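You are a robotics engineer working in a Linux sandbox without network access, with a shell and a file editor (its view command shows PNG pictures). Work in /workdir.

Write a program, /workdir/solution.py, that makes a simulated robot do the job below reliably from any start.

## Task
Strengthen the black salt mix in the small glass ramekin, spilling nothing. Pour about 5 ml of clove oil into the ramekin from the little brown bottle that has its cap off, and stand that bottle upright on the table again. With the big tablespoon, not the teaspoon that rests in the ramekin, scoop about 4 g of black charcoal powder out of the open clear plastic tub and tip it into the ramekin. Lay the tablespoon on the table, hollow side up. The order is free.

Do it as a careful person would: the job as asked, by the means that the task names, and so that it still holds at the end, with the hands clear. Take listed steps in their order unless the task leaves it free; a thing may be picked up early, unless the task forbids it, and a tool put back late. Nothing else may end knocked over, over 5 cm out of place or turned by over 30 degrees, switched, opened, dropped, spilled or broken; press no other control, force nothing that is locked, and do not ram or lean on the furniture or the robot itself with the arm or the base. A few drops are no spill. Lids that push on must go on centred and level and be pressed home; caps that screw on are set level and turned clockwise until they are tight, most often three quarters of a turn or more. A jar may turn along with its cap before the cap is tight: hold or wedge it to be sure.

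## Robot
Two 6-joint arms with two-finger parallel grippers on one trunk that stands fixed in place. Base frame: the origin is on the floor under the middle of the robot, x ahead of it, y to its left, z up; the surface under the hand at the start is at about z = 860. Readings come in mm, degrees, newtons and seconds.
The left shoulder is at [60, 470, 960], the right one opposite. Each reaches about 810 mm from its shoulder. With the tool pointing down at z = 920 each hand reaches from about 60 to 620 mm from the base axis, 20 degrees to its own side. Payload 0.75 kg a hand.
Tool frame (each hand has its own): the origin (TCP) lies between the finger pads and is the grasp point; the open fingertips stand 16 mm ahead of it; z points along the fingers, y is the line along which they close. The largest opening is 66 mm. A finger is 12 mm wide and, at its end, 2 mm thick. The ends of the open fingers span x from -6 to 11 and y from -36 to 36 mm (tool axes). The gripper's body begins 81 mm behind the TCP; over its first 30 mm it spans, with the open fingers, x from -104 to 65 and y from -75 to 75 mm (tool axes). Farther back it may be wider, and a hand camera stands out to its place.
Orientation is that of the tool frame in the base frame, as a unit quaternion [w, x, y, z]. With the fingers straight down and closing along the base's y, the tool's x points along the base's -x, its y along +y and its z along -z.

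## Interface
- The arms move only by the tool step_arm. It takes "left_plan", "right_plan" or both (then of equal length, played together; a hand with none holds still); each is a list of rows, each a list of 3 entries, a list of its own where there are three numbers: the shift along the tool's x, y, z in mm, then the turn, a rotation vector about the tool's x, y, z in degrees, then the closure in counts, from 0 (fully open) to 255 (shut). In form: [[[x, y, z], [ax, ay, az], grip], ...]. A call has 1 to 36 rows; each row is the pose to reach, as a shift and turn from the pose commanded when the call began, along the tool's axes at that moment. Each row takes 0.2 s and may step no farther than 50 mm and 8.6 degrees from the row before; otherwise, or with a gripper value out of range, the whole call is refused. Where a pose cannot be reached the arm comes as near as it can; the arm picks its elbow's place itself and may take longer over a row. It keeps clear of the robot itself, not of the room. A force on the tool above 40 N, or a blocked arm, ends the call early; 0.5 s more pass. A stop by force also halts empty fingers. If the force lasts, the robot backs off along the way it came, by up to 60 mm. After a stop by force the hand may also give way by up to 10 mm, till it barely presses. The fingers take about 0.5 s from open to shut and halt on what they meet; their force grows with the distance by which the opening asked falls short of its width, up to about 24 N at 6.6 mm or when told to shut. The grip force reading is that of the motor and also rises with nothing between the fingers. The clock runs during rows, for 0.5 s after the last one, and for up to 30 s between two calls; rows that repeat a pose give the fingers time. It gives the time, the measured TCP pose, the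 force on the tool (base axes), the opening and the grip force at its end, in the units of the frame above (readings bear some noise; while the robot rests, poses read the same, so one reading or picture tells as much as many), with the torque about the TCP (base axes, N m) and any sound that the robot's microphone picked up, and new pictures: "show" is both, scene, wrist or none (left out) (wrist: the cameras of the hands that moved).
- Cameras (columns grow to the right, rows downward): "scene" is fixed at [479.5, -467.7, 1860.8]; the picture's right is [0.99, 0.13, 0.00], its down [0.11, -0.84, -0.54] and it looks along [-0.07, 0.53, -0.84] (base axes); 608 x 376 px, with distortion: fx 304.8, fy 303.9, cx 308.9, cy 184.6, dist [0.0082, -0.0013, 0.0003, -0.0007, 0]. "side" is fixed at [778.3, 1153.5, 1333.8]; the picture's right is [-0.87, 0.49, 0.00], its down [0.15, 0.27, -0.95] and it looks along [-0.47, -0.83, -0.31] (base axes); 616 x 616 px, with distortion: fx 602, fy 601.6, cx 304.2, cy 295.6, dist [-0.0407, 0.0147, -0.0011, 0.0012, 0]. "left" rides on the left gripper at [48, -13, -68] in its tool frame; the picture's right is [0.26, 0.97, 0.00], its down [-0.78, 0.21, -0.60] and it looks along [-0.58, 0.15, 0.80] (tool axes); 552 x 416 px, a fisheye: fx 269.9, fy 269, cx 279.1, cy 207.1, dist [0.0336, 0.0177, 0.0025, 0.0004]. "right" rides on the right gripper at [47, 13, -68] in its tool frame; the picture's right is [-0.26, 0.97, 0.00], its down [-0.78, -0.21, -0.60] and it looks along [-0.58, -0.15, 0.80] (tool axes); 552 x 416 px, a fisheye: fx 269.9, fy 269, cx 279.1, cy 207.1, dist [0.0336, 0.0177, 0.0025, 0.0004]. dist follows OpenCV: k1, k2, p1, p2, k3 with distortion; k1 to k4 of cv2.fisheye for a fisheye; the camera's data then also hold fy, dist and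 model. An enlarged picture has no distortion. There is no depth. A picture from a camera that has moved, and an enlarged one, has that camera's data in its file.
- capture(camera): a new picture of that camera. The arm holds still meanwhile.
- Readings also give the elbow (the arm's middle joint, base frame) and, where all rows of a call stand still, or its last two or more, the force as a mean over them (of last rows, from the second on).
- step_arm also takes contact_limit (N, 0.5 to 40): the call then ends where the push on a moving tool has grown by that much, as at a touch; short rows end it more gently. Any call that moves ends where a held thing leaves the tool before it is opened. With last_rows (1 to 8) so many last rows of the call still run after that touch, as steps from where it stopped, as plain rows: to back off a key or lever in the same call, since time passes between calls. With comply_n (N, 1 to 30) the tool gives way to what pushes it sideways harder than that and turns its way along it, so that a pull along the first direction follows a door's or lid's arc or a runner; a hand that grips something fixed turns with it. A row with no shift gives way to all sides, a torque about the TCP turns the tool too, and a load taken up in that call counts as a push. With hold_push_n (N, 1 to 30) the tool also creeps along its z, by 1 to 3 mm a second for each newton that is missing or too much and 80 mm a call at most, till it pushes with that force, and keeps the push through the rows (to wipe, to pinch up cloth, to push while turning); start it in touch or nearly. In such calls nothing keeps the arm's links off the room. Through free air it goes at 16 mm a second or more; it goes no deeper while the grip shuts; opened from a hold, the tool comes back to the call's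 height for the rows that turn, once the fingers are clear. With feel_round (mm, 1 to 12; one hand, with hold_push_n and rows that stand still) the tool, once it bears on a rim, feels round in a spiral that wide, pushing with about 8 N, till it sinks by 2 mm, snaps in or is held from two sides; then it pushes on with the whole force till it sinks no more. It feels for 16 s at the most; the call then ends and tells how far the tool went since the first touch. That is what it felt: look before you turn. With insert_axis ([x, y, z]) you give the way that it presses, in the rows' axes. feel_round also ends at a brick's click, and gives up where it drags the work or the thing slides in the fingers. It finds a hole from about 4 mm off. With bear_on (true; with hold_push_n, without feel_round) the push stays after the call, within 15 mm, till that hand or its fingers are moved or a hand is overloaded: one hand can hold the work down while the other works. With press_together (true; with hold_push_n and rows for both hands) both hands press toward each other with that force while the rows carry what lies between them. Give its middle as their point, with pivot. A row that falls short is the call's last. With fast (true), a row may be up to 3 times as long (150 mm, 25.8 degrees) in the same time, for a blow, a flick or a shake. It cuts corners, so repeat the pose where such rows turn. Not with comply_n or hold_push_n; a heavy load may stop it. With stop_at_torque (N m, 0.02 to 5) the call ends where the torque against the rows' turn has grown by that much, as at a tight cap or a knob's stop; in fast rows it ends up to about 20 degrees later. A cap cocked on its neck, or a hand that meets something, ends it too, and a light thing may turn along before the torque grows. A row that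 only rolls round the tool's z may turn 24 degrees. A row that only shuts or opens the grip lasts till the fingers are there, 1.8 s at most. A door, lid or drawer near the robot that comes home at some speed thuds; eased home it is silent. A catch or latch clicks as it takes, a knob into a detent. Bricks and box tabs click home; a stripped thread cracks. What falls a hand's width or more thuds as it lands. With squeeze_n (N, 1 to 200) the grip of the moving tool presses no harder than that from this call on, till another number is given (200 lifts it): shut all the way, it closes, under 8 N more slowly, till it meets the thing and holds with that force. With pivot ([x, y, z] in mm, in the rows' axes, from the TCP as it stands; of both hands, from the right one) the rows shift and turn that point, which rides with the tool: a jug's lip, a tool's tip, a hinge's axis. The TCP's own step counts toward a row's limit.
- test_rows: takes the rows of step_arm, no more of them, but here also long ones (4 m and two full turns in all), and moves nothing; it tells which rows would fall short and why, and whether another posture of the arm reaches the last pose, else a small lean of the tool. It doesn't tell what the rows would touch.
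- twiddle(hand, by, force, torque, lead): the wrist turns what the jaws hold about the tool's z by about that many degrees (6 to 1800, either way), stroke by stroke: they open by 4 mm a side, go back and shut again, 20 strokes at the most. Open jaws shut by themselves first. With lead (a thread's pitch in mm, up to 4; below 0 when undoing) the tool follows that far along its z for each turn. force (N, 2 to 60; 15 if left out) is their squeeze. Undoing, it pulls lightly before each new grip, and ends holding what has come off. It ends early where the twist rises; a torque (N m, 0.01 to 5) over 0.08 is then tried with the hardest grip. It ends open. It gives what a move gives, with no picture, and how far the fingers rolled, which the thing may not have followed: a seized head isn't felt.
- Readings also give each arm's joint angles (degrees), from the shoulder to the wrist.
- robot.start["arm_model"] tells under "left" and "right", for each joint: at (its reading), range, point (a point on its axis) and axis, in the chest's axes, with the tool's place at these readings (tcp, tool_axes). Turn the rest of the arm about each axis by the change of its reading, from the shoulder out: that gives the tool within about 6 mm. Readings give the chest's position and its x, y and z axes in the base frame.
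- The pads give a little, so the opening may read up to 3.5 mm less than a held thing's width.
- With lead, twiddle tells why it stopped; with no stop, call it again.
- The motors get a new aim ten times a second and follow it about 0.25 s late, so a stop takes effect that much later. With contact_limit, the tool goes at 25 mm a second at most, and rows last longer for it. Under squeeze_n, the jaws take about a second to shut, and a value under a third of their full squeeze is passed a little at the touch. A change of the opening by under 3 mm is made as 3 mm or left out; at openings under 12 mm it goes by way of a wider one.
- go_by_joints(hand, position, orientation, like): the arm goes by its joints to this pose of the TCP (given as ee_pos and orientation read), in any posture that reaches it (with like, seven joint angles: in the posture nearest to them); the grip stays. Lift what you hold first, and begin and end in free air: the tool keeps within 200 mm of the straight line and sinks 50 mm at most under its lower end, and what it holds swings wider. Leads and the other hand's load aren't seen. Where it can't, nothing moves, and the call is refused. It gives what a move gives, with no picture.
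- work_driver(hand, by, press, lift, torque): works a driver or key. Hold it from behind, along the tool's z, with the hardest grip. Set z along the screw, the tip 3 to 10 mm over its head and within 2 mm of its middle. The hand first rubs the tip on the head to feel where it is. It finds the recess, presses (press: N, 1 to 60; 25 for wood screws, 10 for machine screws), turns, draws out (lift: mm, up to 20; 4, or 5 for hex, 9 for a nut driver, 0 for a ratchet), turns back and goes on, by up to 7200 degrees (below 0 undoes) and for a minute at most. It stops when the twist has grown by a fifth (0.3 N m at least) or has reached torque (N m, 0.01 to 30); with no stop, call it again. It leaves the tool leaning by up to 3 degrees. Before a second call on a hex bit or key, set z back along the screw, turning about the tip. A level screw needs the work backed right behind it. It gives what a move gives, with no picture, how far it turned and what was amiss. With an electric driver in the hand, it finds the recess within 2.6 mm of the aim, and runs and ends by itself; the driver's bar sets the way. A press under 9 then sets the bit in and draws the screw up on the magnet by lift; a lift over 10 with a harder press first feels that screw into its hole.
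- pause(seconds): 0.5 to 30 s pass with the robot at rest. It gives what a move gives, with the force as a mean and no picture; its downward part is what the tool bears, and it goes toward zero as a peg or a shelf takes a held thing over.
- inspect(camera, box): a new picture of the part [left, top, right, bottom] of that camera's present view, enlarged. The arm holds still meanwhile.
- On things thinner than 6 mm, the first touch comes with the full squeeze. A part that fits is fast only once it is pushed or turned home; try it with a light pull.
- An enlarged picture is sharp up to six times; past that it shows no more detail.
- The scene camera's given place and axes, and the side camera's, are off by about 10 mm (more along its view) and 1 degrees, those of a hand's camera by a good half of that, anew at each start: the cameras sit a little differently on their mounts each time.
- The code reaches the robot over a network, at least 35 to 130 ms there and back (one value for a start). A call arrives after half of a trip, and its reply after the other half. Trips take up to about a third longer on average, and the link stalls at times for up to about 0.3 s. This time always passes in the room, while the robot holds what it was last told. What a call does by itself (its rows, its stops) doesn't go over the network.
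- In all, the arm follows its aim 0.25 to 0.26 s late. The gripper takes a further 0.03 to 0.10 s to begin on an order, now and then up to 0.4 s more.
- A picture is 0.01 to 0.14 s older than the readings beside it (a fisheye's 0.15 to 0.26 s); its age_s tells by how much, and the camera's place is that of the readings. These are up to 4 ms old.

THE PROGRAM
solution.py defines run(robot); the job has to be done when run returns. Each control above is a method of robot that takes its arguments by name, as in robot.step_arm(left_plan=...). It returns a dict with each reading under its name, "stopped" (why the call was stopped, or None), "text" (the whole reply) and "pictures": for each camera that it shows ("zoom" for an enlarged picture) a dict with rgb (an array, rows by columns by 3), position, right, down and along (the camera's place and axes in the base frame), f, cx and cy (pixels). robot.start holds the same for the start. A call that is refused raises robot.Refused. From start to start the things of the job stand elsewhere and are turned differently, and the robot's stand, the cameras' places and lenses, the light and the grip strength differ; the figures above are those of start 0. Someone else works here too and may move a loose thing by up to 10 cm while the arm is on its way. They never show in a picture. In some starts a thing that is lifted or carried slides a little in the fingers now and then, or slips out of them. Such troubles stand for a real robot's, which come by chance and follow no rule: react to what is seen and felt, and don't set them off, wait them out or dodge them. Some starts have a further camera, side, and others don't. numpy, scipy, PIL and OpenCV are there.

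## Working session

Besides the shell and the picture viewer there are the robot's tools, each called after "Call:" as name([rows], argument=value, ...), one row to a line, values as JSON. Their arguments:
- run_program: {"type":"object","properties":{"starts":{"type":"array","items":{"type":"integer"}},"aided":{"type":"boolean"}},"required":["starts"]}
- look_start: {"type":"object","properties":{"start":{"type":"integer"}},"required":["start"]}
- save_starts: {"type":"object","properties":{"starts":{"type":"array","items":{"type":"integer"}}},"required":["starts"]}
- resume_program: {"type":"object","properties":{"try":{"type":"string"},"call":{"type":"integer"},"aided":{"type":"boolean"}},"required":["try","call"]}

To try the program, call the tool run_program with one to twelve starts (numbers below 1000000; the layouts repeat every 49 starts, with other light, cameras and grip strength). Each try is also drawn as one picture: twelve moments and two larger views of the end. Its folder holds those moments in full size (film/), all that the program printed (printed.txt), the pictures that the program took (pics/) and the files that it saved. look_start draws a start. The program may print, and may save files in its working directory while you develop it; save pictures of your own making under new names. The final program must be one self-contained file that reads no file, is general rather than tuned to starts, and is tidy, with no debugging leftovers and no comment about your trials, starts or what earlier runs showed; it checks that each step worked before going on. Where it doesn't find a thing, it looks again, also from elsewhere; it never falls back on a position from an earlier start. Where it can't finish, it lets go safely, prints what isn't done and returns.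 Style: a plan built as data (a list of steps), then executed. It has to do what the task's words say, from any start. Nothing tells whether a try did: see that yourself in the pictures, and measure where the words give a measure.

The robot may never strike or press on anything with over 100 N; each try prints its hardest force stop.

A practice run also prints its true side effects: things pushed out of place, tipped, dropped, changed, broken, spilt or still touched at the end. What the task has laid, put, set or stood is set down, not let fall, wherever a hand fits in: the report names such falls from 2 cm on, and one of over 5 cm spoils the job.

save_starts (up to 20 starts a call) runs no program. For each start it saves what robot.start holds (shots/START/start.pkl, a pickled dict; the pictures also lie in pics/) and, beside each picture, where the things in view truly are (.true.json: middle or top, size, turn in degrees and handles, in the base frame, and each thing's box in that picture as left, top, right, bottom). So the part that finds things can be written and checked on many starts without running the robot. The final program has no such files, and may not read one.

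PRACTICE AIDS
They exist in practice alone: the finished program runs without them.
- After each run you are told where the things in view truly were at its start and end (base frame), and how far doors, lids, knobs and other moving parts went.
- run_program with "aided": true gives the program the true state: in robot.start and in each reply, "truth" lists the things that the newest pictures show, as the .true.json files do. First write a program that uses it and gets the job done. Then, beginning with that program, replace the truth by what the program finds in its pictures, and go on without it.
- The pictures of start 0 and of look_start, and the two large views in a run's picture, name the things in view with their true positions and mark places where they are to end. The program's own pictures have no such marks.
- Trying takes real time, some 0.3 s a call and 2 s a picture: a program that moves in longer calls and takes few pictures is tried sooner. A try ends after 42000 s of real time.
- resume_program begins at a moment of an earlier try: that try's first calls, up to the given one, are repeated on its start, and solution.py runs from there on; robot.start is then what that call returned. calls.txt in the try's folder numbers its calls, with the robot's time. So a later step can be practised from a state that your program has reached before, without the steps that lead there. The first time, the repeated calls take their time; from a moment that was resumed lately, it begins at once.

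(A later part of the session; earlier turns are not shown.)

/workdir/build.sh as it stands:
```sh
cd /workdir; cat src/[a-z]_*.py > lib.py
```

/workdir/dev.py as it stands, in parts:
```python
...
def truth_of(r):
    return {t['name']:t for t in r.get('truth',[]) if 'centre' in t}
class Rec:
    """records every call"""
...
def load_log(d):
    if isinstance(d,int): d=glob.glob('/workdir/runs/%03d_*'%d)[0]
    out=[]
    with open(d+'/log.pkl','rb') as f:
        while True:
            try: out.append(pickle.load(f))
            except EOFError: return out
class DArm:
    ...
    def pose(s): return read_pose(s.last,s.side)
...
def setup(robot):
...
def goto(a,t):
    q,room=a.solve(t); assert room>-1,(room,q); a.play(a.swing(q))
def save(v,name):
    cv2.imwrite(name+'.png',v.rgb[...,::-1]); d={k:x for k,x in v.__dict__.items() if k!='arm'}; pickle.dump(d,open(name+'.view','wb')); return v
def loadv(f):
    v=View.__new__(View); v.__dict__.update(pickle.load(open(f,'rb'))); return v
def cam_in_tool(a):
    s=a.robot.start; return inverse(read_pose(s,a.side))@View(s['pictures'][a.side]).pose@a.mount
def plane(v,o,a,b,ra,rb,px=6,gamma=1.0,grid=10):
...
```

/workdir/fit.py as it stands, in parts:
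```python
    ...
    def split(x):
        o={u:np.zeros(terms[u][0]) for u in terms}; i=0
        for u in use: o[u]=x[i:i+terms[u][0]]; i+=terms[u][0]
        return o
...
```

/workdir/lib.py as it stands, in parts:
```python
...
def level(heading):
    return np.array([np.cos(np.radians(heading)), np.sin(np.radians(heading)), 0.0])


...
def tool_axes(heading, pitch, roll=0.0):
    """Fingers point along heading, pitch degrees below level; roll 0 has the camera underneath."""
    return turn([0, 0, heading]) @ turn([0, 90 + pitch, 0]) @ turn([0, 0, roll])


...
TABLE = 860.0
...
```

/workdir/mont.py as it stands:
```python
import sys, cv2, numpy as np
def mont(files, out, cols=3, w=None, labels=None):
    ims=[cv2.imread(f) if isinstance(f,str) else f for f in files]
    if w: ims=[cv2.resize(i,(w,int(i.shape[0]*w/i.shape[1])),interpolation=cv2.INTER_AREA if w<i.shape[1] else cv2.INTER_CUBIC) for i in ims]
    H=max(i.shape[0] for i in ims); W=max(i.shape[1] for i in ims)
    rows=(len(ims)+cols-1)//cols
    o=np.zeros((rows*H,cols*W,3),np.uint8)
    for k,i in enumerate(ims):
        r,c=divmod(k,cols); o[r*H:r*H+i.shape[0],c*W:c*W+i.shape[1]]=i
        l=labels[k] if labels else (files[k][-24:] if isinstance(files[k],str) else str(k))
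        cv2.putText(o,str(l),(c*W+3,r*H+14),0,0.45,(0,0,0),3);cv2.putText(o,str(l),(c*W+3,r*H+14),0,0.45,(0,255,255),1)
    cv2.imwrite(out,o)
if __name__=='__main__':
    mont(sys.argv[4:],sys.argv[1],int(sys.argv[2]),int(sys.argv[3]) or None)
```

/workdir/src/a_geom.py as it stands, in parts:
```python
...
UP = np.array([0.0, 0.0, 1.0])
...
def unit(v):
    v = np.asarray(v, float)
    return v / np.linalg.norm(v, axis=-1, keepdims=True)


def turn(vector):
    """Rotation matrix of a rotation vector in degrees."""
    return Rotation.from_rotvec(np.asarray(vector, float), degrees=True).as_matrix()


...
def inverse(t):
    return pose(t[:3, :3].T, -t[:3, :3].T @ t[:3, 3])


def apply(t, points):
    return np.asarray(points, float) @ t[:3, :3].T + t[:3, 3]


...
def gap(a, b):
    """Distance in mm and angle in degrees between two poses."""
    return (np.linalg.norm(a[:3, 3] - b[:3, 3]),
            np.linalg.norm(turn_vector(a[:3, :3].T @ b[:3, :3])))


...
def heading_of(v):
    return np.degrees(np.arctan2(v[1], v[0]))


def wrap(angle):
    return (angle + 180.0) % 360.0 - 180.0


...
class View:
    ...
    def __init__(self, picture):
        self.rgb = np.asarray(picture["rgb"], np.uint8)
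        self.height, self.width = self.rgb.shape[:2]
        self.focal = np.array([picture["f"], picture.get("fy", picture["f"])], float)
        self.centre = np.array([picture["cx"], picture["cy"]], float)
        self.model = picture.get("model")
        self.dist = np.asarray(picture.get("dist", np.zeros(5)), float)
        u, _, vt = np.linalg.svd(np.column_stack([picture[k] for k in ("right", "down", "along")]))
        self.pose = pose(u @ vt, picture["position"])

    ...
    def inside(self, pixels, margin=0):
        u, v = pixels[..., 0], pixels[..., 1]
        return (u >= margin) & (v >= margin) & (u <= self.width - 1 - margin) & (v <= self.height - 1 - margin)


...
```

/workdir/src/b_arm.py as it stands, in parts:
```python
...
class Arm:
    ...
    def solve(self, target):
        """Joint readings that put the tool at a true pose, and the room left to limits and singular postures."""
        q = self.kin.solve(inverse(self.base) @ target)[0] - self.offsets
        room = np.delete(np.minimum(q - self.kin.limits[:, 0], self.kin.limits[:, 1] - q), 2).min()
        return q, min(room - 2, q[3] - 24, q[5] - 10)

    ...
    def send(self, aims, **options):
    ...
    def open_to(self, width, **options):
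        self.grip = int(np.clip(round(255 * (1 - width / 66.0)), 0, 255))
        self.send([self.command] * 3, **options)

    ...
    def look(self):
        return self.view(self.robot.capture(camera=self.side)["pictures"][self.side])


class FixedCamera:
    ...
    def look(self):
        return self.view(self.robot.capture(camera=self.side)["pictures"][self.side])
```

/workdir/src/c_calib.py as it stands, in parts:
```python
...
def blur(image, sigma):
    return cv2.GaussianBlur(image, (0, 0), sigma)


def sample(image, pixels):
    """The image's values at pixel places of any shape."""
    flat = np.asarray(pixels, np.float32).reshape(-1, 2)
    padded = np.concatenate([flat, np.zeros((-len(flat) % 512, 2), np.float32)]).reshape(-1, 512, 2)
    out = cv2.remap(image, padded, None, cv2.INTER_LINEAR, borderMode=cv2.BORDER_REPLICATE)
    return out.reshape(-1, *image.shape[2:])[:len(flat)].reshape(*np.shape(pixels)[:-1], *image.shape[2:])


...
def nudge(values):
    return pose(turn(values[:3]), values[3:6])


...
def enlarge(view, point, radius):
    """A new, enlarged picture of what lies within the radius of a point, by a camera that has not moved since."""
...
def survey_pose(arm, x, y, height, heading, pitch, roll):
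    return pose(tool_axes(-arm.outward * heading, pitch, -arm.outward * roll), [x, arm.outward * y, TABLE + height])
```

View /workdir/v/a.jpg

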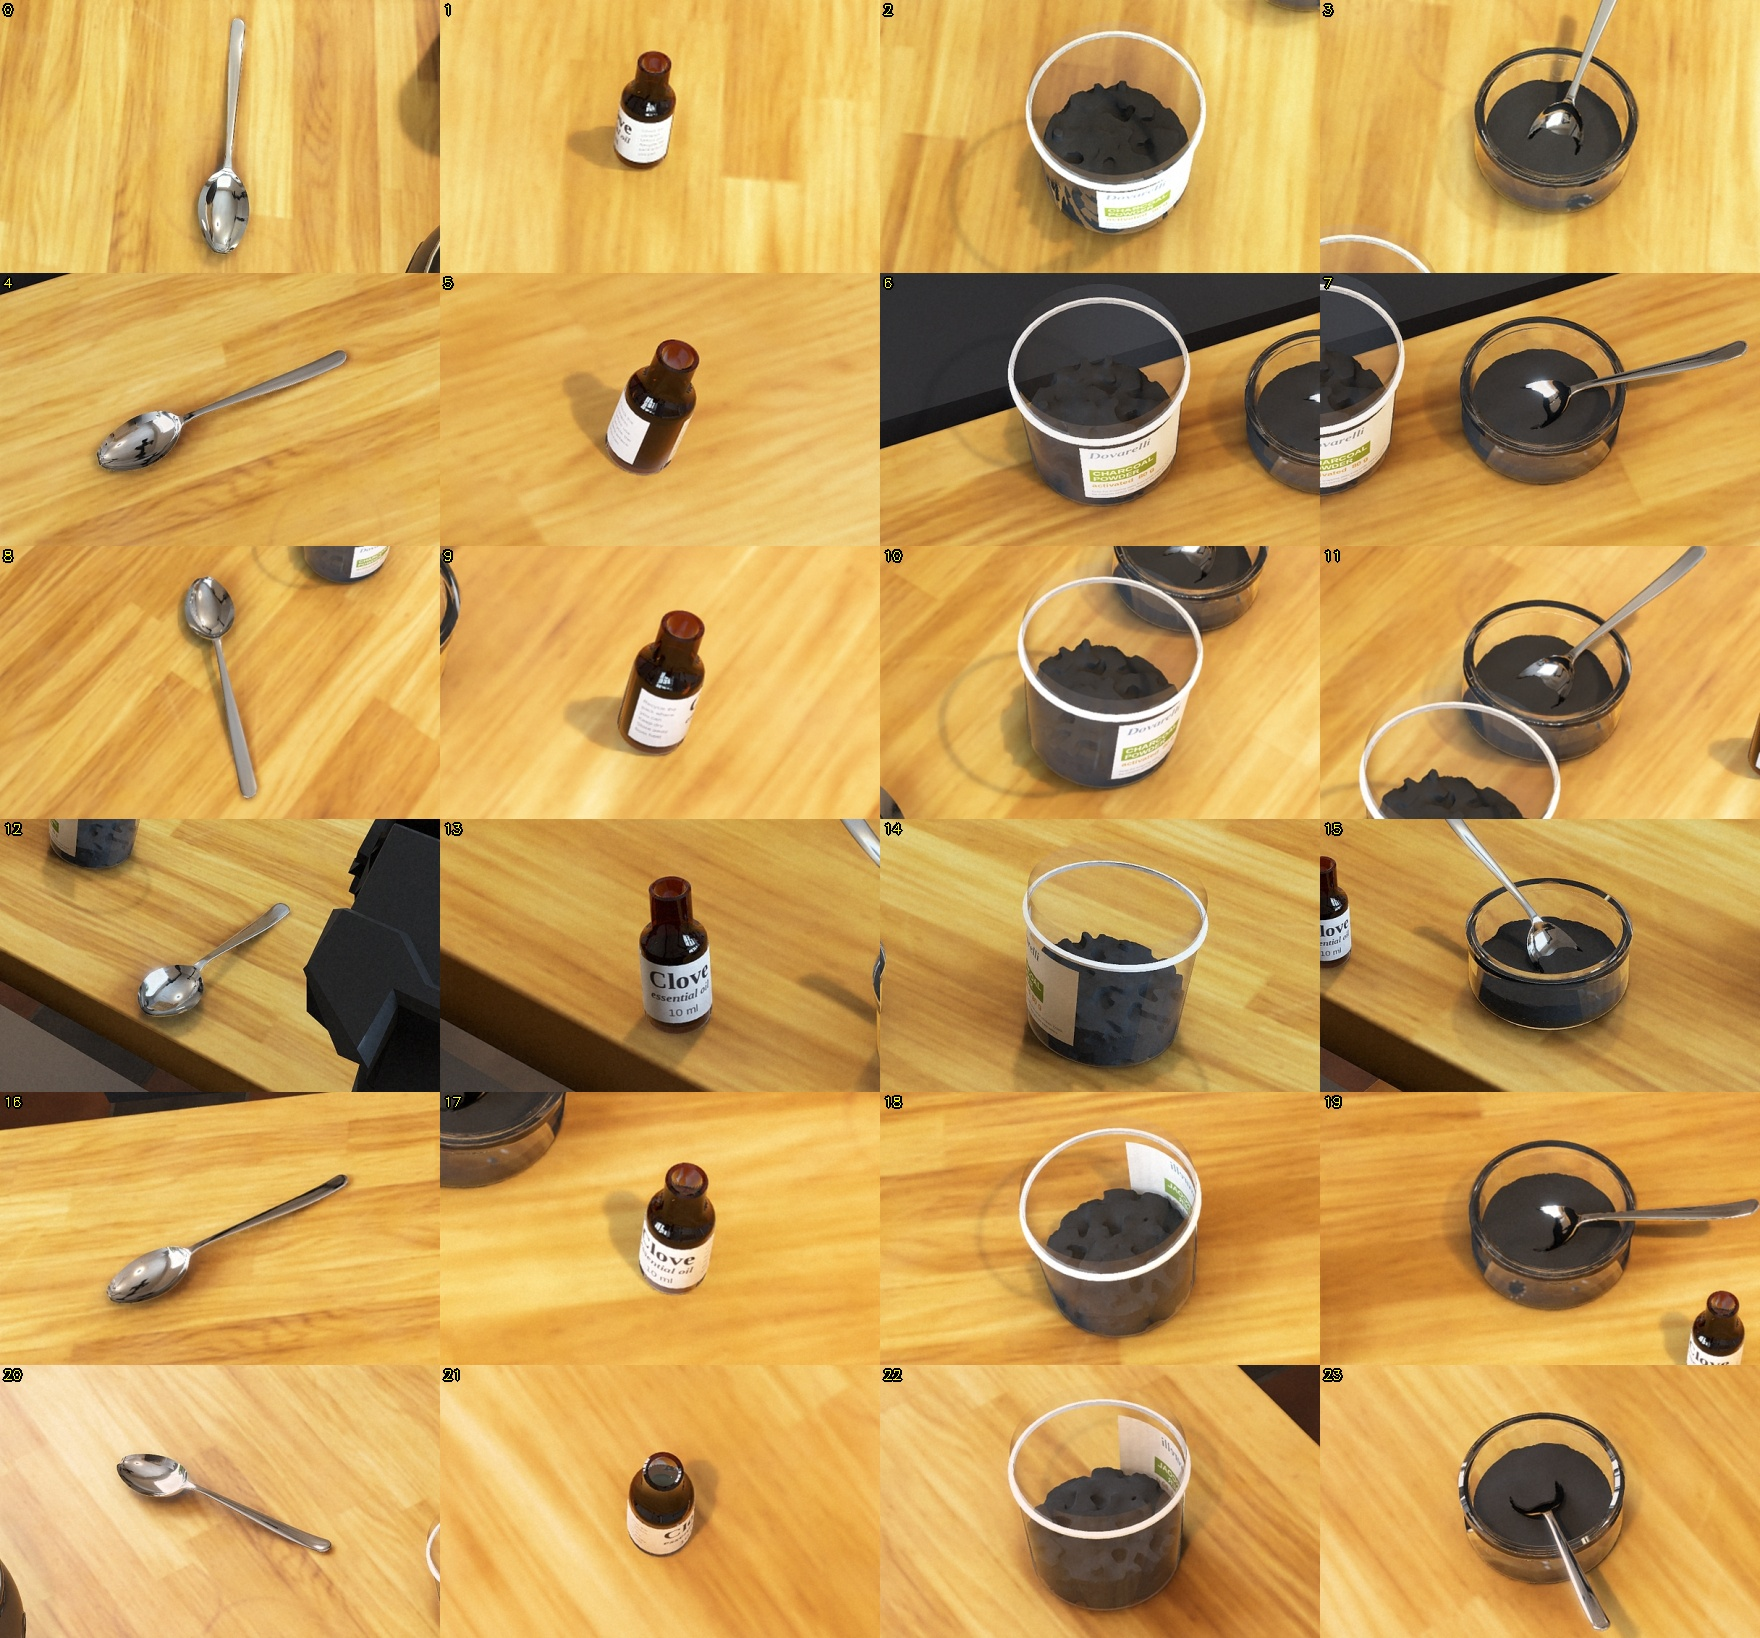

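```bash
cd /workdir && export OMP_NUM_THREADS=1; cat > src/d_shapes.py <<'E'


# ---------------------------------------------------------------- shapes, each a list of convex pieces

def circle(radius, z, count=32):
    a = np.linspace(0, 2 * np.pi, count, endpoint=False)
    return np.column_stack([radius * np.cos(a), radius * np.sin(a), np.full(count, float(z))])


def lofted(sections):
    return [np.vstack(pair) for pair in zip(sections, sections[1:])]


def spoon_section(along, half_width, top, depth):
    a = np.linspace(0, np.pi, 9)
    return np.column_stack([np.full(9, along), half_width * np.cos(a), top - depth * np.sin(a)])


# The tablespoon as it lies on the table, x towards its tip: place, half width, height of the top, depth.
SPOON_PROFILE = np.array([
    (-99.5, 4.8, 2.4, 2), (-96, 6.1, 2.2, 2), (-84, 6.1, 2.0, 2), (-70, 5.9, 2.9, 2), (-55, 5.5, 5.0, 2.2),
    (-35, 4.7, 8.5, 2.3), (-15, 3.8, 12.0, 2.4), (5, 3.0, 15.6, 2.5), (17, 2.6, 17.5, 2.5), (25, 2.7, 18.1, 2.5),
    (31, 3.1, 17.5, 2.5), (36, 4.0, 15.6, 2.5), (38, 7.8, 14.8, 4.5), (42, 13.2, 14.2, 8), (48, 17.8, 13.7, 10.8),
    (56, 20.6, 13.4, 12.7), (65, 21.2, 13.3, 13.3), (75, 19.7, 13.5, 12.6), (85, 16.0, 13.9, 10.3),
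    (93, 11.3, 14.4, 7.2), (97, 7.8, 14.7, 4.8), (99.5, 4.5, 15.0, 2)])
SPOON = lofted([spoon_section(*row) for row in SPOON_PROFILE])
SPOON_TIP = np.array([99.5, 0.0, 15.0])
SPOON_BOWL = np.array([67.0, 0.0, 13.5])

BOTTLE_RADIUS, BOTTLE_HEIGHT = 13.0, 60.0
BOTTLE = [np.vstack([circle(11.5, 0), circle(13, 2), circle(13, 37), circle(7.7, 43.5)]),
          np.vstack([circle(7.7, 43), circle(7.7, 59.7)])]

RAMEKIN_RADIUS, RAMEKIN_HEIGHT = 43.0, 38.0
RAMEKIN = [np.vstack([circle(37, 0, 48), circle(40.5, 4, 48), circle(43, 33, 48), circle(42.7, 37.5, 48)])]
TEASPOON_HANDLE = np.array([(r, 0, 22 + 0.5 * r) for r in np.arange(10.0, 101, 10)])

TUB_RADIUS, TUB_HEIGHT, TUB_RING_HEIGHT = 44.5, 84.0, 71.0
TUB_RING = lofted([np.array([(42, 0, 69.6), (44.4, 0, 69.6), (44.4, 0, 72.2), (42, 0, 72.2)]) @ turn([0, 0, a]).T
                   for a in range(0, 361, 10)])


def placed(x, y, heading=0.0):
    return pose(turn([0, 0, heading]), [x, y, TABLE])
E
cat > src/e_vision.py <<'E'


# ---------------------------------------------------------------- finding things

def fill(mask, pixels):
    cv2.fillConvexPoly(mask, cv2.convexHull(np.round(np.clip(pixels, -4000, 4000) * 8).astype(np.int32)), 1, shift=3)


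def in_sight(view, pixels):
    """Which pixels lie in the picture and are not covered by the robot."""
    return view.inside(pixels, 3) & (sample(view.covered, pixels) == 0)


def outline(view, shape, place, spacing):
    """Points of a shape that lie on its silhouette in a view, with the outward normals in the picture."""
    mask = np.zeros((view.height, view.width), np.uint8)
    points, normals = [], []
    corners = np.split(view.pixels(apply(place, np.vstack(shape))), np.cumsum([len(piece) for piece in shape])[:-1])
    for piece, pixels in zip(shape, corners):
        fill(mask, pixels)
        a = cv2.convexHull(pixels.astype(np.float32), returnPoints=False)[:, 0]
        b = np.roll(a, -1)
        lengths = np.linalg.norm(piece[b] - piece[a], axis=1) + 1e-9
        ends = np.cumsum(lengths)
        stations = np.arange(spacing / 2, ends[-1], spacing)
        k = np.searchsorted(ends, stations)
        points.append(piece[b[k]] + (piece[a[k]] - piece[b[k]]) * ((ends[k] - stations) / lengths[k])[:, None])
        normals.append(unit((pixels[b[k]] - pixels[a[k]])[:, ::-1] * [1, -1] + 1e-9))
    points, normals = np.vstack(points), np.vstack(normals)
    pixels = view.pixels(apply(place, points))
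    keep = in_sight(view, pixels) & (sample(mask, pixels + 1.6 * normals) == 0)
    return points[keep], normals[keep]


def edge_profiles(view, shape, place, frame, reach, steps):
    """How much the picture looks like a thing's edge along each normal of its outline, and how a move shifts that."""
    points, normals = outline(view, shape, place, 3.0)
    if len(points) < 8:
        return None
    points = apply(place, points)
    pixels = view.pixels(points)
    scale = view.focal[0] / np.linalg.norm(points.mean(0) - view.pose[:3, 3])
    pitch = 2 * reach * scale / (steps - 1)
    span = max(pitch, 0.8)
    image = blur(view.rgb.astype(np.float32), 0.6 * span)
    line = pixels[:, None] + normals[:, None] * ((np.arange(steps) - steps // 2) * pitch)[:, None]
    out, aside = normals[:, None] * span, normals[:, None, ::-1] * [1, -1] * max(scale, 1.0)
    change = sum(sample(image, line + out + k * aside) - sample(image, line - out + k * aside) for k in (-1, 0, 1)) / 3
    strength = np.maximum(change[..., 0] - change[..., 2], 0) + 0.25 * np.linalg.norm(change, axis=-1)
    response = strength / (20 + 0.7 * ndimage.maximum_filter1d(strength, int(4 * span / pitch) | 1, axis=1)
                           + 0.3 * strength.max(1, keepdims=True))
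    local = apply(inverse(frame), points)
    slopes = np.stack([((view.pixels(apply(frame @ nudge(0.01 * e), local)) - pixels) * normals).sum(1)
                       for e in np.eye(6)], 1) * 100 / pitch
    return response, slopes, np.full(len(points), min(scale, 3.0))


def fit_shape(views, shape, guess, spread, about=None, reaches=(9.0, 3.0, 1.5)):
    """The pose near a guess at which a shape's outline lies on the pictures' edges, and the share of it that does.

    spread gives the likely turn and shift from the guess, in the axes of the frame `about`.
    """
    about = guess if about is None else about
    spread = np.asarray(spread, float)
    random = np.random.default_rng(0)
    best, width, steps, support = np.zeros(6), spread.copy(), 41, 0.0
    for reach in reaches:
        frame = about @ nudge(best)
        parts = [edge_profiles(view, shape, frame @ inverse(about) @ guess, frame, reach, steps) for view in views]
        parts = [part for part in parts if part is not None]
        if not parts:
            return guess, 0.0
        response, slopes, weight = (np.concatenate(group) for group in zip(*parts))
        response = np.pad(response.astype(np.float32), ((0, 0), (1, 1)))
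        rows = np.arange(len(response), dtype=np.float32)
        mean, scatter = np.zeros(6), np.diag(width)
        for count, smooth in ((1500, 1.5), (500, 1.0), (400, 0.7), (300, 0.3), (300, 0.3), (300, 0.3)):
            trials = np.vstack([mean, mean + random.standard_normal((count, len(scatter))) @ scatter])
            columns = (trials @ slopes.T + steps // 2 + 1).astype(np.float32)
            values = cv2.remap(ndimage.gaussian_filter1d(response, smooth, axis=1), columns,
                               np.tile(rows, (len(trials), 1)), cv2.INTER_LINEAR) @ weight / weight.sum()
            order = np.argsort(0.002 * (((best + trials) / (spread + 1e-9)) ** 2).sum(1) - values)[:25]
            mean, support = trials[order[0]], values[order[0]]
            scatter = (trials[order] - mean) / 5
        best = best + mean
        width = np.minimum(spread, 0.25 * reach / np.sqrt(np.mean((slopes * 2 * reach / steps) ** 2, 0) + 1e-9) / 2)
    return about @ nudge(best) @ inverse(about) @ guess, float(support)


PLAN_CELL = 3.0
PLAN_GRID = np.stack(np.meshgrid(np.arange(130, 900, PLAN_CELL), np.arange(-720, 720, PLAN_CELL), [TABLE],
                                 indexing="ij"), -1)[:, :, 0]


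def traits(view):
    """For each pixel, how far it is unlike wood, dark, and a thin white line."""
    rgb = view.rgb.astype(np.float32)
    bright = np.percentile(rgb[..., 0], 85)
    warmth = rgb[..., 0] - rgb[..., 2]
    usual = np.median(warmth[rgb[..., 0] > 0.75 * bright])
    size = int(np.clip(view.focal[0] * 9 / (view.pose[2, 3] - TABLE), 5, 31)) | 1
    line = cv2.morphologyEx(rgb[..., 2], cv2.MORPH_TOPHAT, np.ones((size, size)))
    return np.clip(np.dstack([(0.8 - warmth / max(usual, 60)) / 0.35, (0.6 - rgb[..., 0] / bright) / 0.2,
                              (line - 15) / 35]), 0, 1).astype(np.float32)


class Plan:
    """What several views agree on in level slices over the table."""

    def __init__(self, views):
        self.views = [(view, traits(view)) for view in views]
        self.slices = {}

    def at(self, height):
        if height not in self.slices:
            total, count = 0.0, 0.15
            for view, image in self.views:
                pixels = view.pixels(PLAN_GRID + height * UP)
                seen = in_sight(view, pixels)[..., None]
                total, count = total + sample(image, pixels) * seen, count + seen
            self.slices[height] = ((total / count) ** 2).astype(np.float32)
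        return self.slices[height]

    def ring(self, trait, height, inner, outer):
        half = int(outer / PLAN_CELL) + 1
        radius = np.hypot(*np.mgrid[-half:half + 1, -half:half + 1]) * PLAN_CELL
        kernel = ((radius >= inner) & (radius <= outer)).astype(np.float32)
        return cv2.filter2D(self.at(height)[..., trait], -1, kernel / kernel.sum())

    def probe(self, height, offsets):
        image = np.ascontiguousarray(self.at(height)[..., 0])
        return sum(cv2.warpAffine(image, np.array([[1, 0, -y / PLAN_CELL], [0, 1, -x / PLAN_CELL]]), image.shape[::-1])
                   for x, y in offsets) / len(offsets)

    def tub(self):
        return self.ring(2, 71, 41.5, 45) * (0.3 + self.ring(1, 14, 0, 28)), None

    def ramekin(self):
        return self.ring(1, 14, 8, 30) * (1 - self.ring(0, 14, 52, 62)) - 2 * self.ring(2, 71, 41.5, 45), None

    def bottle(self):
        body = np.minimum(self.ring(0, 14, 0, 9), self.ring(1, 42, 0, 6)) * self.ring(1, 54, 0, 4)
        return body * (1 - self.ring(0, 54, 15, 21)) * (1 - self.ring(1, 14, 21, 27)), None

    def spoon(self):
        scores, headings = [], np.arange(0, 360, 4)
        for heading in headings:
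            def part(height, points):
                return self.probe(height, np.array(points) @ turn([0, 0, heading])[:2, :2].T)

            handle = np.minimum(part(3, [(-88, 0), (-72, 0), (-56, 0)]), 0.2 + part(14, [(-15, 0), (0, 0), (15, 0)]))
            beside = np.maximum(*[part(3, [(-80, y), (-50, y), (-20, y), (10, y)]) for y in (-16, 16)])
            bowl = part(14, [(50, 0), (66, 12), (66, -12), (86, 0)])
            scores.append(np.maximum(handle - beside, 0) * bowl * (1 - part(14, [(66, 34), (66, -34), (113, 0)])))
        return np.max(scores, 0), headings[np.argmax(scores, 0)]

    def candidates(self, name, count):
        score, headings = getattr(self, name)()
        peaks = np.argwhere((score == ndimage.maximum_filter(score, 15)) & (score > max(0.02, 0.3 * score.max())))
        peaks = sorted(map(tuple, peaks), key=lambda k: -score[k])[:count]
        return [(placed(*PLAN_GRID[k][:2], 0.0 if headings is None else headings[k]), score[k]) for k in peaks]


SHAPES = {"tub": TUB_RING, "ramekin": RAMEKIN, "bottle": BOTTLE, "spoon": SPOON}


def fit_on_table(views, name, guess, doubt=4.0):
    return fit_shape(views, SHAPES[name], guess, [0, 0, 0.6 * doubt * (name == "spoon"), doubt, doubt, 0])
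E
sed -i 's/^        self.pose = pose(u @ vt, picture\["position"\])/&\n        self.covered = np.zeros((self.height, self.width), np.uint8)/' src/a_geom.py
sed -i "s/v.__dict__.update(pickle.load(open(f,'rb'))); return v/v.__dict__.update(pickle.load(open(f,'rb'))); v.__dict__.setdefault('covered',np.zeros(v.rgb.shape[:2],np.uint8)); return v/" dev.py
cat >> dev.py <<'E'
NAMES={'tub':'charcoal tub','ramekin':'glass ramekin','bottle':'clove oil bottle','spoon':'tablespoon'}
def draw(v,*things):
    im=v.rgb[...,::-1].copy(); im[v.covered>0]=im[v.covered>0]*0.7+[70,0,0]
    for shape,place in things:
        p,n=outline(v,shape,place,3)
        for q in v.pixels(apply(place,p)): cv2.circle(im,tuple(np.round(q*8).astype(int).tolist()),8,(0,255,0),-1,shift=3)
    return im
E
sh build.sh; cat > dettest.py <<'E'
from dev import *
import time
for d in sorted(glob.glob('runs/008*')):
    V=[loadv(f) for f in sorted(glob.glob(d+'/sv*.view'))]; tr=truth_of(load_log(d)[0][2])
    for v in V[3:]:
        lab,n=ndimage.label(cv2.morphologyEx(((v.rgb[...,0].astype(int)-v.rgb[...,2]<40)&(v.rgb[...,0]<170)).astype(np.uint8),cv2.MORPH_OPEN,np.ones((5,5))))
        v.covered=cv2.dilate(np.isin(lab,[l for l in (lab[380,80],lab[380,500]) if l]).astype(np.uint8),np.ones((9,9)))
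    t=time.time(); P=Plan(V); P2=Plan([V[0],V[4],V[12]]); print(d)
    for n in SHAPES:
        c=P.candidates(n,3); c2=P2.candidates(n,3); T,s=fit_on_table(V,n,c[0][0])
        z=loadv(d+'/sc_%s.view'%{'tub':'T','ramekin':'K','bottle':'B','spoon':'S'}[n]); T2,s2=fit_on_table([z],n,c[0][0])
        print('  ',n[:3],np.array([x[1] for x in c]),np.array([x[1] for x in c2]),'%.0f %.0f'%(gap(c[0][0],T)[0],gap(c2[0][0],T)[0] if c2 else -1),'err',T[:2,3]-tr[NAMES[n]]['centre'][:2],'%.2f'%s,'zoom',T2[:2,3]-T[:2,3],'%.2f'%s2,'%.1f'%wrap(heading_of(T[:3,0])-tr[NAMES[n]]['yaw']) if n=='spoon' else '')
print(time.time()-t)
E
python3 dettest.py
```

```text
runs/008_start0
   tub [0.46] [0.45 0.16 0.16] 3 3 err [6.13 4.74] 0.45 zoom [-1.09 -1.67] 0.35 
   ram [0.73 0.61 0.54] [0.7  0.68 0.59] 11 439 err [ 304.95 -312.01] 0.33 zoom [-8.95  6.01] 0.00 
   bot [0.66 0.28 0.21] [0.59 0.43 0.39] 5 2 err [4.58 3.47] 0.66 zoom [ 0.06 -0.8 ] 0.59 
   spo [0.73] [0.65 0.22] 7 4 err [7.29 2.32] 0.60 zoom [0.2  0.17] 0.66 0.3
runs/008_start1
   tub [0.37] [0.36] 1 4 err [-3.7   1.87] 0.46 zoom [ 0.81 -0.09] 0.32 
   ram [0.74 0.65 0.62] [0.68 0.58 0.58] 10 512 err [ 458.94 -197.91] 0.29 zoom [-6.94  6.91] 0.00 
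   bot [0.64 0.27 0.22] [0.57 0.26 0.24] 4 4 err [-2.08 -0.04] 0.65 zoom [0.44 0.16] 0.60 
   spo [0.64 0.22 0.21] [0.74 0.24 0.23] 4 2 err [-7.95 -1.18] 0.61 zoom [-0.05  0.7 ] 0.63 -1.0
runs/008_start13
   tub [0.61] [0.42 0.14 0.14] 2 2 err [0.35 2.77] 0.45 zoom [-0.54 -1.96] 0.34 
   ram [0.74 0.61 0.54] [0.57 0.53 0.51] 8 680 err [ 298.65 -323.  ] 0.33 zoom [-5.65  5.  ] 0.00 
   bot [0.46 0.2  0.19] [0.36 0.33 0.26] 3 421 err [1.16 0.99] 0.58 zoom [ 0.28 -0.07] 0.56 
   spo [0.85] [0.78 0.28 0.28] 3 8 err [0.04 1.47] 0.60 zoom [-0.35  1.03] 0.67 0.0
runs/008_start2
   tub [0.54] [0.48 0.22 0.22] 2 2 err [ 1.39 -3.45] 0.46 zoom [-1.79 -3.08] 0.37 
   ram [0.74 0.62 0.55] [0.61 0.52 0.48] 7 27 err [ 464.59 -202.95] 0.33 zoom [-5.59  4.95] 0.00 
   bot [0.56 0.19] [0.46 0.26 0.25] 7 7 err [ 2.85 -2.18] 0.56 zoom [ 0.39 -0.01] 0.63 
   spo [0.6  0.19 0.19] [0.65 0.33 0.24] 7 7 err [-3.06 -3.53] 0.52 zoom [ 1.42 -0.21] 0.55 -0.7
runs/008_start26
   tub [0.25 0.08] [0.33 0.23 0.22] 3 2 err [2.86 7.09] 0.43 zoom [-0.38 -3.06] 0.36 
   ram [0.79 0.71 0.64] [0.76 0.56 0.54] 11 431 err [ 380.97 -185.05] 0.33 zoom [-7.97  8.05] 0.00 
   bot [0.46 0.2  0.15] [0.4  0.23 0.21] 3 4 err [-0.21  5.87] 0.59 zoom [-0.2   0.38] 0.57 
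   spo [0.42 0.24 0.23] [0.7  0.26 0.24] 5 3 err [6.64 4.01] 0.55 zoom [-0.31  0.92] 0.60 0.6
runs/008_start8
   tub [0.46] [0.46] 2 2 err [2.54 1.69] 0.45 zoom [ 0.92 -1.31] 0.34 
   ram [0.76 0.68 0.55] [0.71 0.69 0.64] 11 11 err [ 300.34 -147.98] 0.32 zoom [-10.34   3.98] 0.00 
   bot [0.58] [0.42 0.4  0.24] 0 3 err [1.35 0.13] 0.62 zoom [-0.47 -0.34] 0.53 
   spo [0.44 0.43 0.43] [0.57 0.29 0.28] 4 1081 err [ 192.01 1069.78] 0.29 zoom [-1.01  4.22] 0.00 51.1
2.9598581790924072
```

```bash
cd /workdir && export OMP_NUM_THREADS=1; python3 - <<'E'
s=open('src/e_vision.py').read()
s=s.replace("return self.ring(1, 14, 8, 30) * (1 - self.ring(0, 14, 52, 62)) - 2 * self.ring(2, 71, 41.5, 45), None","clear = (1 - self.ring(0, 14, 52, 62)) * (1 - self.ring(1, 80, 0, 25))\n        return self.ring(1, 14, 12, 33) * clear - 2 * self.ring(2, 71, 41.5, 45), None")
open('src/e_vision.py','w').write(s)
E
sh build.sh; python3 dettest.py | grep ram; python3 - <<'E'
from dev import *
from mont import mont
ims=[]
for d in sorted(glob.glob('runs/008*')):
    V=[loadv(f) for f in sorted(glob.glob(d+'/sv*.view'))]; tr=truth_of(load_log(d)[0][2])
    z=loadv(d+'/sc_T.view'); k=loadv(d+'/sc_K.view')
    T,s=fit_shape(V+[z],TUB_RING,placed(*tr['charcoal tub']['centre'][:2]),[0,0,0,5,5,3]); K,s2=fit_shape(V+[k],RAMEKIN,placed(*tr['glass ramekin']['centre'][:2]),[0,0,0,5,5,3])
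    print(T[:3,3]-tr['charcoal tub']['centre']+[0,0,42],s,K[:3,3]-tr['glass ramekin']['centre']+[0,0,19],s2)
    ims+=[draw(z,(TUB_RING,T))[:,120:490],draw(k,(RAMEKIN,K))[:,120:490]]
mont(ims[4:10],'v/a.jpg',3,500)
E
```

```text
   ram [0.58 0.3  0.3 ] [0.61 0.53 0.48] 3 6 err [6.06 3.39] 0.49 zoom [-0.03  0.13] 0.48 
   ram [0.48 0.29 0.25] [0.62 0.47 0.45] 2 5 err [-4.86  0.96] 0.53 zoom [ 0.36 -0.02] 0.57 
   ram [0.56 0.34 0.27] [0.51 0.48 0.43] 1 491 err [1.52 1.34] 0.49 zoom [-0.27  0.12] 0.48 
   ram [0.46 0.38 0.35] [0.47 0.39 0.38] 9 2 err [ 1.63 -2.85] 0.52 zoom [0.75 0.03] 0.48 
   ram [0.67 0.31 0.29] [0.7  0.55 0.38] 3 3 err [0.33 4.95] 0.54 zoom [-0.16  0.27] 0.58 
   ram [0.65 0.46 0.34] [0.63 0.5  0.48] 3 663 err [1.71 0.25] 0.50 zoom [-0.59 -0.31] 0.50 
[6.39 4.44 0.01] 0.41625840593842206 [6.01 3.23 0.42] 0.44308421779786183
[-3.38  1.87 -0.42] 0.39757664067362974 [-4.29  0.81  0.5 ] 0.5293833136840629
[-0.09 -0.24  0.17] 0.3728396953446944 [1.38 1.16 0.34] 0.4465154957215102
[ 0.49 -2.38 -0.99] 0.41265017274145904 [ 1.49 -3.03  0.54] 0.5042870811266207
[2.25 6.93 0.28] 0.3679379981861837 [0.38 5.08 0.37] 0.5464464390948821
[3.38 0.5  0.02] 0.38815797204978575 [1.36 0.31 0.54] 0.463453126922644
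```

View /workdir/v/a.jpg

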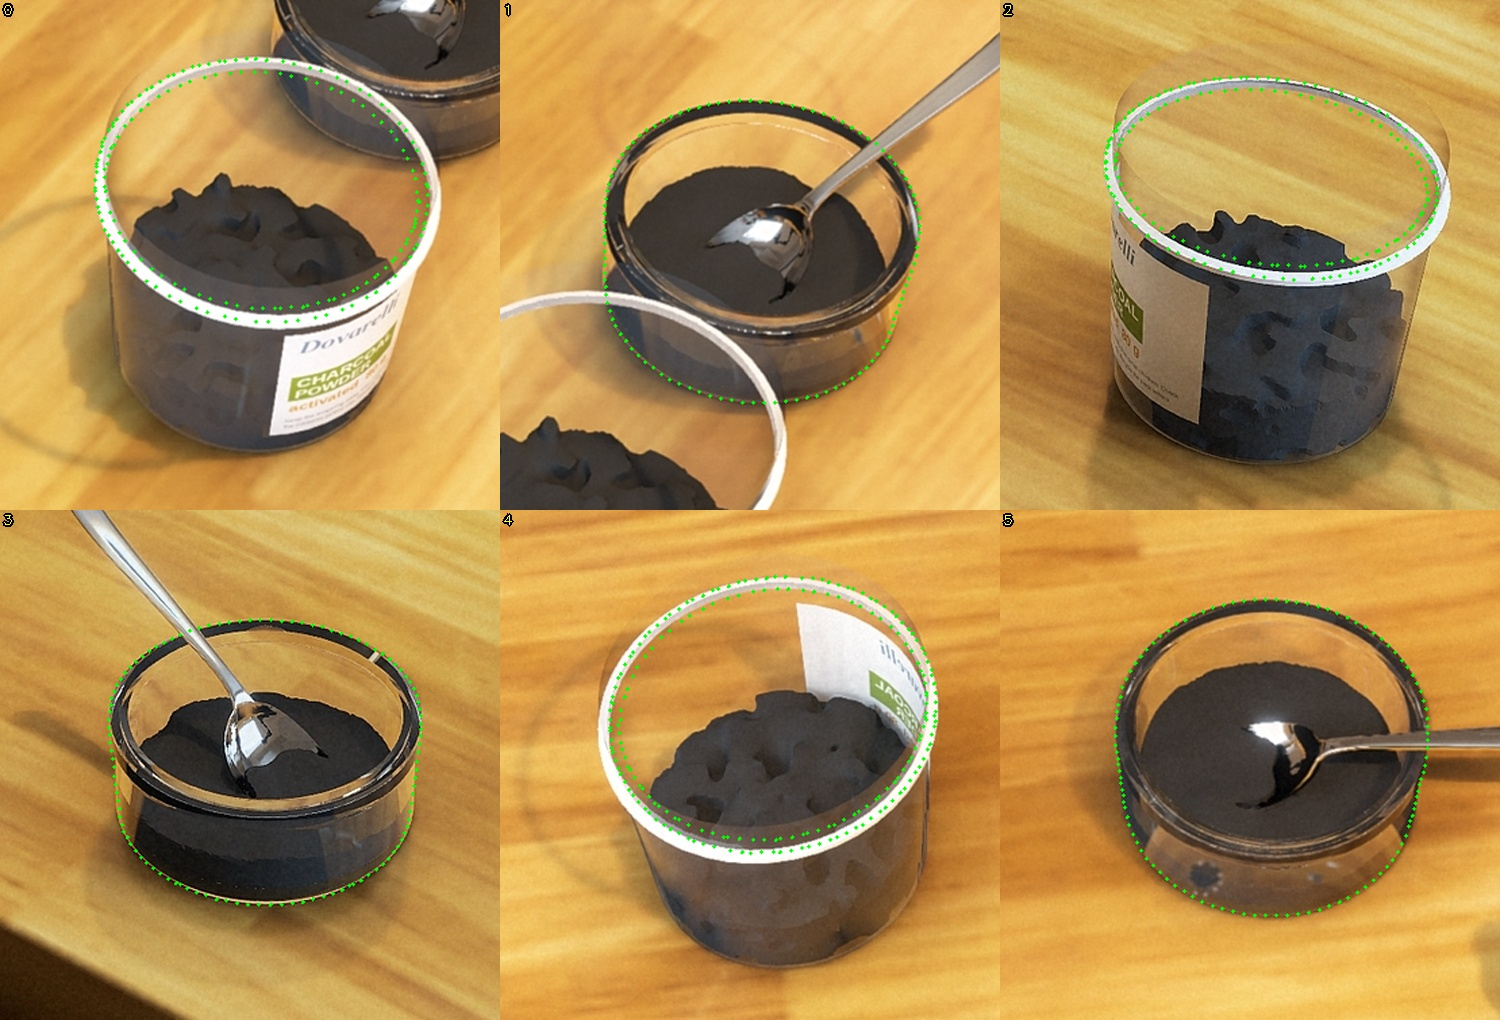

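```bash
cd /workdir && export OMP_NUM_THREADS=1; python3 - <<'E'
s=open('src/e_vision.py').read()
s=s.replace("    strength = np.maximum(change[..., 0] - change[..., 2], 0) + 0.25 * np.linalg.norm(change, axis=-1)\n","""    if shape is TUB_RING:
        strength = np.maximum(-change[..., 2], 0)
    else:
        strength = np.maximum(change[..., 0] - change[..., 2], 0) + 0.25 * np.linalg.norm(change, axis=-1)
""")
open('src/e_vision.py','w').write(s)
E
sh build.sh; python3 - <<'E'
from dev import *
import lib
D=[]
for d in sorted(glob.glob('runs/008*')):
    V=[loadv(f) for f in sorted(glob.glob(d+'/sv*.view'))]; tr=truth_of(load_log(d)[0][2])
    D.append((V[4:8]+V[13:15]+[loadv(d+'/sc_T.view')],tr['charcoal tub']['centre'][:2]))
d=glob.glob('runs/007*')[0]; D.append(([loadv(d+'/Tsidez.view'),loadv(d+'/Ttopz.view')],[439,-54]))
for ri,ro,z0,z1 in ((43.5,46,69.6,72.2),(43,45.5,69.6,72.2),(43,46,69.6,72.2),(43.5,45.5,69.6,72.2),(43.5,45.5,69,72),(44,46,69,72)):
    lib.TUB_RING=lofted([np.array([(ri,0,z0),(ro,0,z0),(ro,0,z1),(ri,0,z1)])@turn([0,0,a]).T for a in range(0,361,10)])
    o=[fit_shape(V,lib.TUB_RING,placed(*c),[0,0,0,5,5,2]) for V,c in D]
    print(ri,ro,z0,z1,np.array([s for t,s in o]),np.array([t[2,3]-860 for t,s in o]))
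E
```

```text
43.5 46 69.6 72.2 [0.64 0.71 0.6  0.7  0.64 0.68 0.39] [-1.01 -0.56 -0.96 -0.93 -0.83 -1.14 -0.32]
43 45.5 69.6 72.2 [0.49 0.51 0.47 0.53 0.48 0.53 0.3 ] [-0.12  0.55 -0.79 -0.89 -0.31 -0.69 -0.15]
43 46 69.6 72.2 [0.58 0.6  0.56 0.62 0.57 0.61 0.28] [-0.8  -0.41 -1.   -1.1  -0.95 -1.16 -0.4 ]
43.5 45.5 69.6 72.2 [0.52 0.57 0.5  0.6  0.51 0.57 0.35] [-0.47  0.27 -0.72 -0.83 -0.66 -0.85 -0.23]
43.5 45.5 69 72 [0.53 0.58 0.52 0.61 0.52 0.6  0.34] [-0.19  0.86 -0.46 -0.49 -0.32 -0.53  0.55]
44 46 69 72 [0.61 0.65 0.55 0.65 0.59 0.61 0.3 ] [-0.96 -1.16 -0.6  -0.47 -0.49 -0.84 -0.98]
```

```bash
cd /workdir && sed -i 's/\[(42, 0, 69.6), (44.4, 0, 69.6), (44.4, 0, 72.2), (42, 0, 72.2)\]/[(43.6, 0, 68.6), (46.3, 0, 68.6), (46.3, 0, 71.4), (43.6, 0, 71.4)]/; s/= 44.5, 84.0, 71.0/= 46.3, 84.0, 70.0/' src/d_shapes.py && sed -i 's/ring(2, 71, 41.5, 45)/ring(2, 70, 43.2, 46.7)/' src/e_vision.py && sh build.sh
cat >> dev.py <<'E'
def locate_all(robot,sc):
    r=robot.capture(camera='scene'); v0=sc.view(r['pictures']['scene']); tr=truth_of(r); P={}
    for n,k in NAMES.items():
        if k not in tr: continue
        c=np.array(tr[k]['centre']); z=enlarge(v0,c,115 if n=='spoon' else 70); P[n],s=fit_on_table([z],n,placed(*c[:2],tr[k]['yaw']*(n=='spoon')),5); print(n,P[n][:2,3]-c[:2],round(s,2))
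    return P
def aim_cam(a,p,h,elev,dist,rolls=(0,-20,20,-45,45,-90,90),offs=(18,10,26,0,33)):
    """tool pose so that camera sees p (upper part of picture) along heading h, looking down by elev"""
    C=cam_in_tool(a); d=level(h)*np.cos(np.radians(elev))-UP*np.sin(np.radians(elev))
    for roll in rolls:
        for off in offs:
            R=turn(d*roll)@tool_axes(h,elev+36-off); t=pose(R,p-dist*d-R@C[:3,3])
            if a.solve(t)[1]>1 and apply(t,[[x,y,z] for x in(-104,65) for y in(-75,75) for z in(-81,-200)])[:,2].min()>875: return t
    raise Exception('no view')
def parkp(a): return survey_pose(a,270,470,280,0,90,0)
E
cat > solution.py <<'E'
import sys; sys.path.insert(0,'/workdir')
from dev import *
def run(robot):
    robot=Rec(robot); sys.stdout=open('out.txt','w',1)
    R,L,sc=setup(robot); P=locate_all(robot,sc)
    p=np.array([430,-120,1080.])
    goto(L,aim_cam(L,p,-60,5,330))
    for i,(h,w) in enumerate(((30,66),(30,0),(-60,66),(-60,10))):
        R.open_to(w); goto(R,pose(tool_axes(h,90),p-[0,0,50])); R.send([R.command]*2); v=L.look(); v.T=R.pose; save(v,'H%d'%i)
        if w==66: z=enlarge(v,p+[0,0,40],130); z.T=R.pose; save(z,'H%dz'%i)
        else: z=enlarge(v,p-[0,0,45],35); z.T=R.pose; save(z,'H%dz'%i)
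    R.open_to(66); v=R.look(); v.T=R.pose; save(v,'own66'); R.open_to(10); v=R.look(); v.T=R.pose; save(v,'own10')
    pickle.dump(P,open('P.pkl','wb'))
E
```

```text
(no output)
```

Call:
run_program(starts=[8], aided=true)

```text
start 8: the program ran to its end; ended at 30 s after 32 calls; force stops 0; side effects: none; picture: runs/009_start8/film.png
truly, at the start (base frame, mm): clove oil bottle middle [576.0, 297.0, 890.0], turned -154.0 degrees; glass ramekin middle [500.0, 54.0, 879.0], turned -90.0 degrees; oak table top [712.0, -186.0, 860.0], turned -89.0 degrees; tablespoon middle [521.0, -372.0, 869.0], turned -60.0 degrees; charcoal tub middle [399.0, -159.0, 902.0], turned -87.0 degrees; teaspoon middle [512.0, 90.0, 897.0], turned -106.0 degrees
truly, at the end (base frame, mm): clove oil bottle middle [576.0, 297.0, 890.0], turned -154.0 degrees; glass ramekin middle [500.0, 54.0, 879.0], turned -90.0 degrees; oak table top [712.0, -186.0, 860.0], turned -89.0 degrees; tablespoon middle [521.0, -372.0, 869.0], turned -60.0 degrees; charcoal tub middle [399.0, -159.0, 902.0], turned -87.0 degrees; teaspoon middle [512.0, 90.0, 897.0], turned -106.0 degrees; cauldron handle middle [755.0, -288.0, 993.0], turned to -0.0 degrees (shut 0.0, open 207.0); salt drum lid middle [796.0, -86.0, 996.0], turned -102.0 degrees; salt drum middle [796.0, -86.0, 928.0], turned -102.0 degrees; cauldron lid middle [796.0, -325.0, 1040.0], turned -78.0 degrees; iron cauldron middle [796.0, -325.0, 943.0], turned -132.0 degrees
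truly, parts that move: cauldron handle turns from 0 (shut) to 207 (open) degrees: -0 at the start, -0 to -0 on the way, -0 at the end
```

```bash
cd /workdir && d=$(ls -d runs/* | tail -1); cat $d/out.txt; rm v/a.jpg; python3 - <<E
from dev import *
g=lambda n:loadv('$d/'+n+'.view')
def pl(n,ax,ra,rb,px,gr):
    v=g(n); T=v.T; return plane(v,T[:3,3],T[:3,ax],-T[:3,2],ra,rb,px,0.55,gr)
cv2.imwrite('v/a.jpg',np.vstack([np.hstack([pl('H0z',0,(-140,140),(-30,220),2.5,20),pl('H2z',1,(-140,140),(-30,220),2.5,20)]),np.hstack([pl('H1z',0,(-35,35),(-25,30),10,5),pl('H3z',1,(-35,35),(-25,30),10,5)])]))
E
```

```text
tub [1.53 0.68] 0.6
ramekin [ 1.13 -0.07] 0.49
bottle [ 0.98 -0.22] 0.56
spoon [ 2.45 -0.69] 0.58
```

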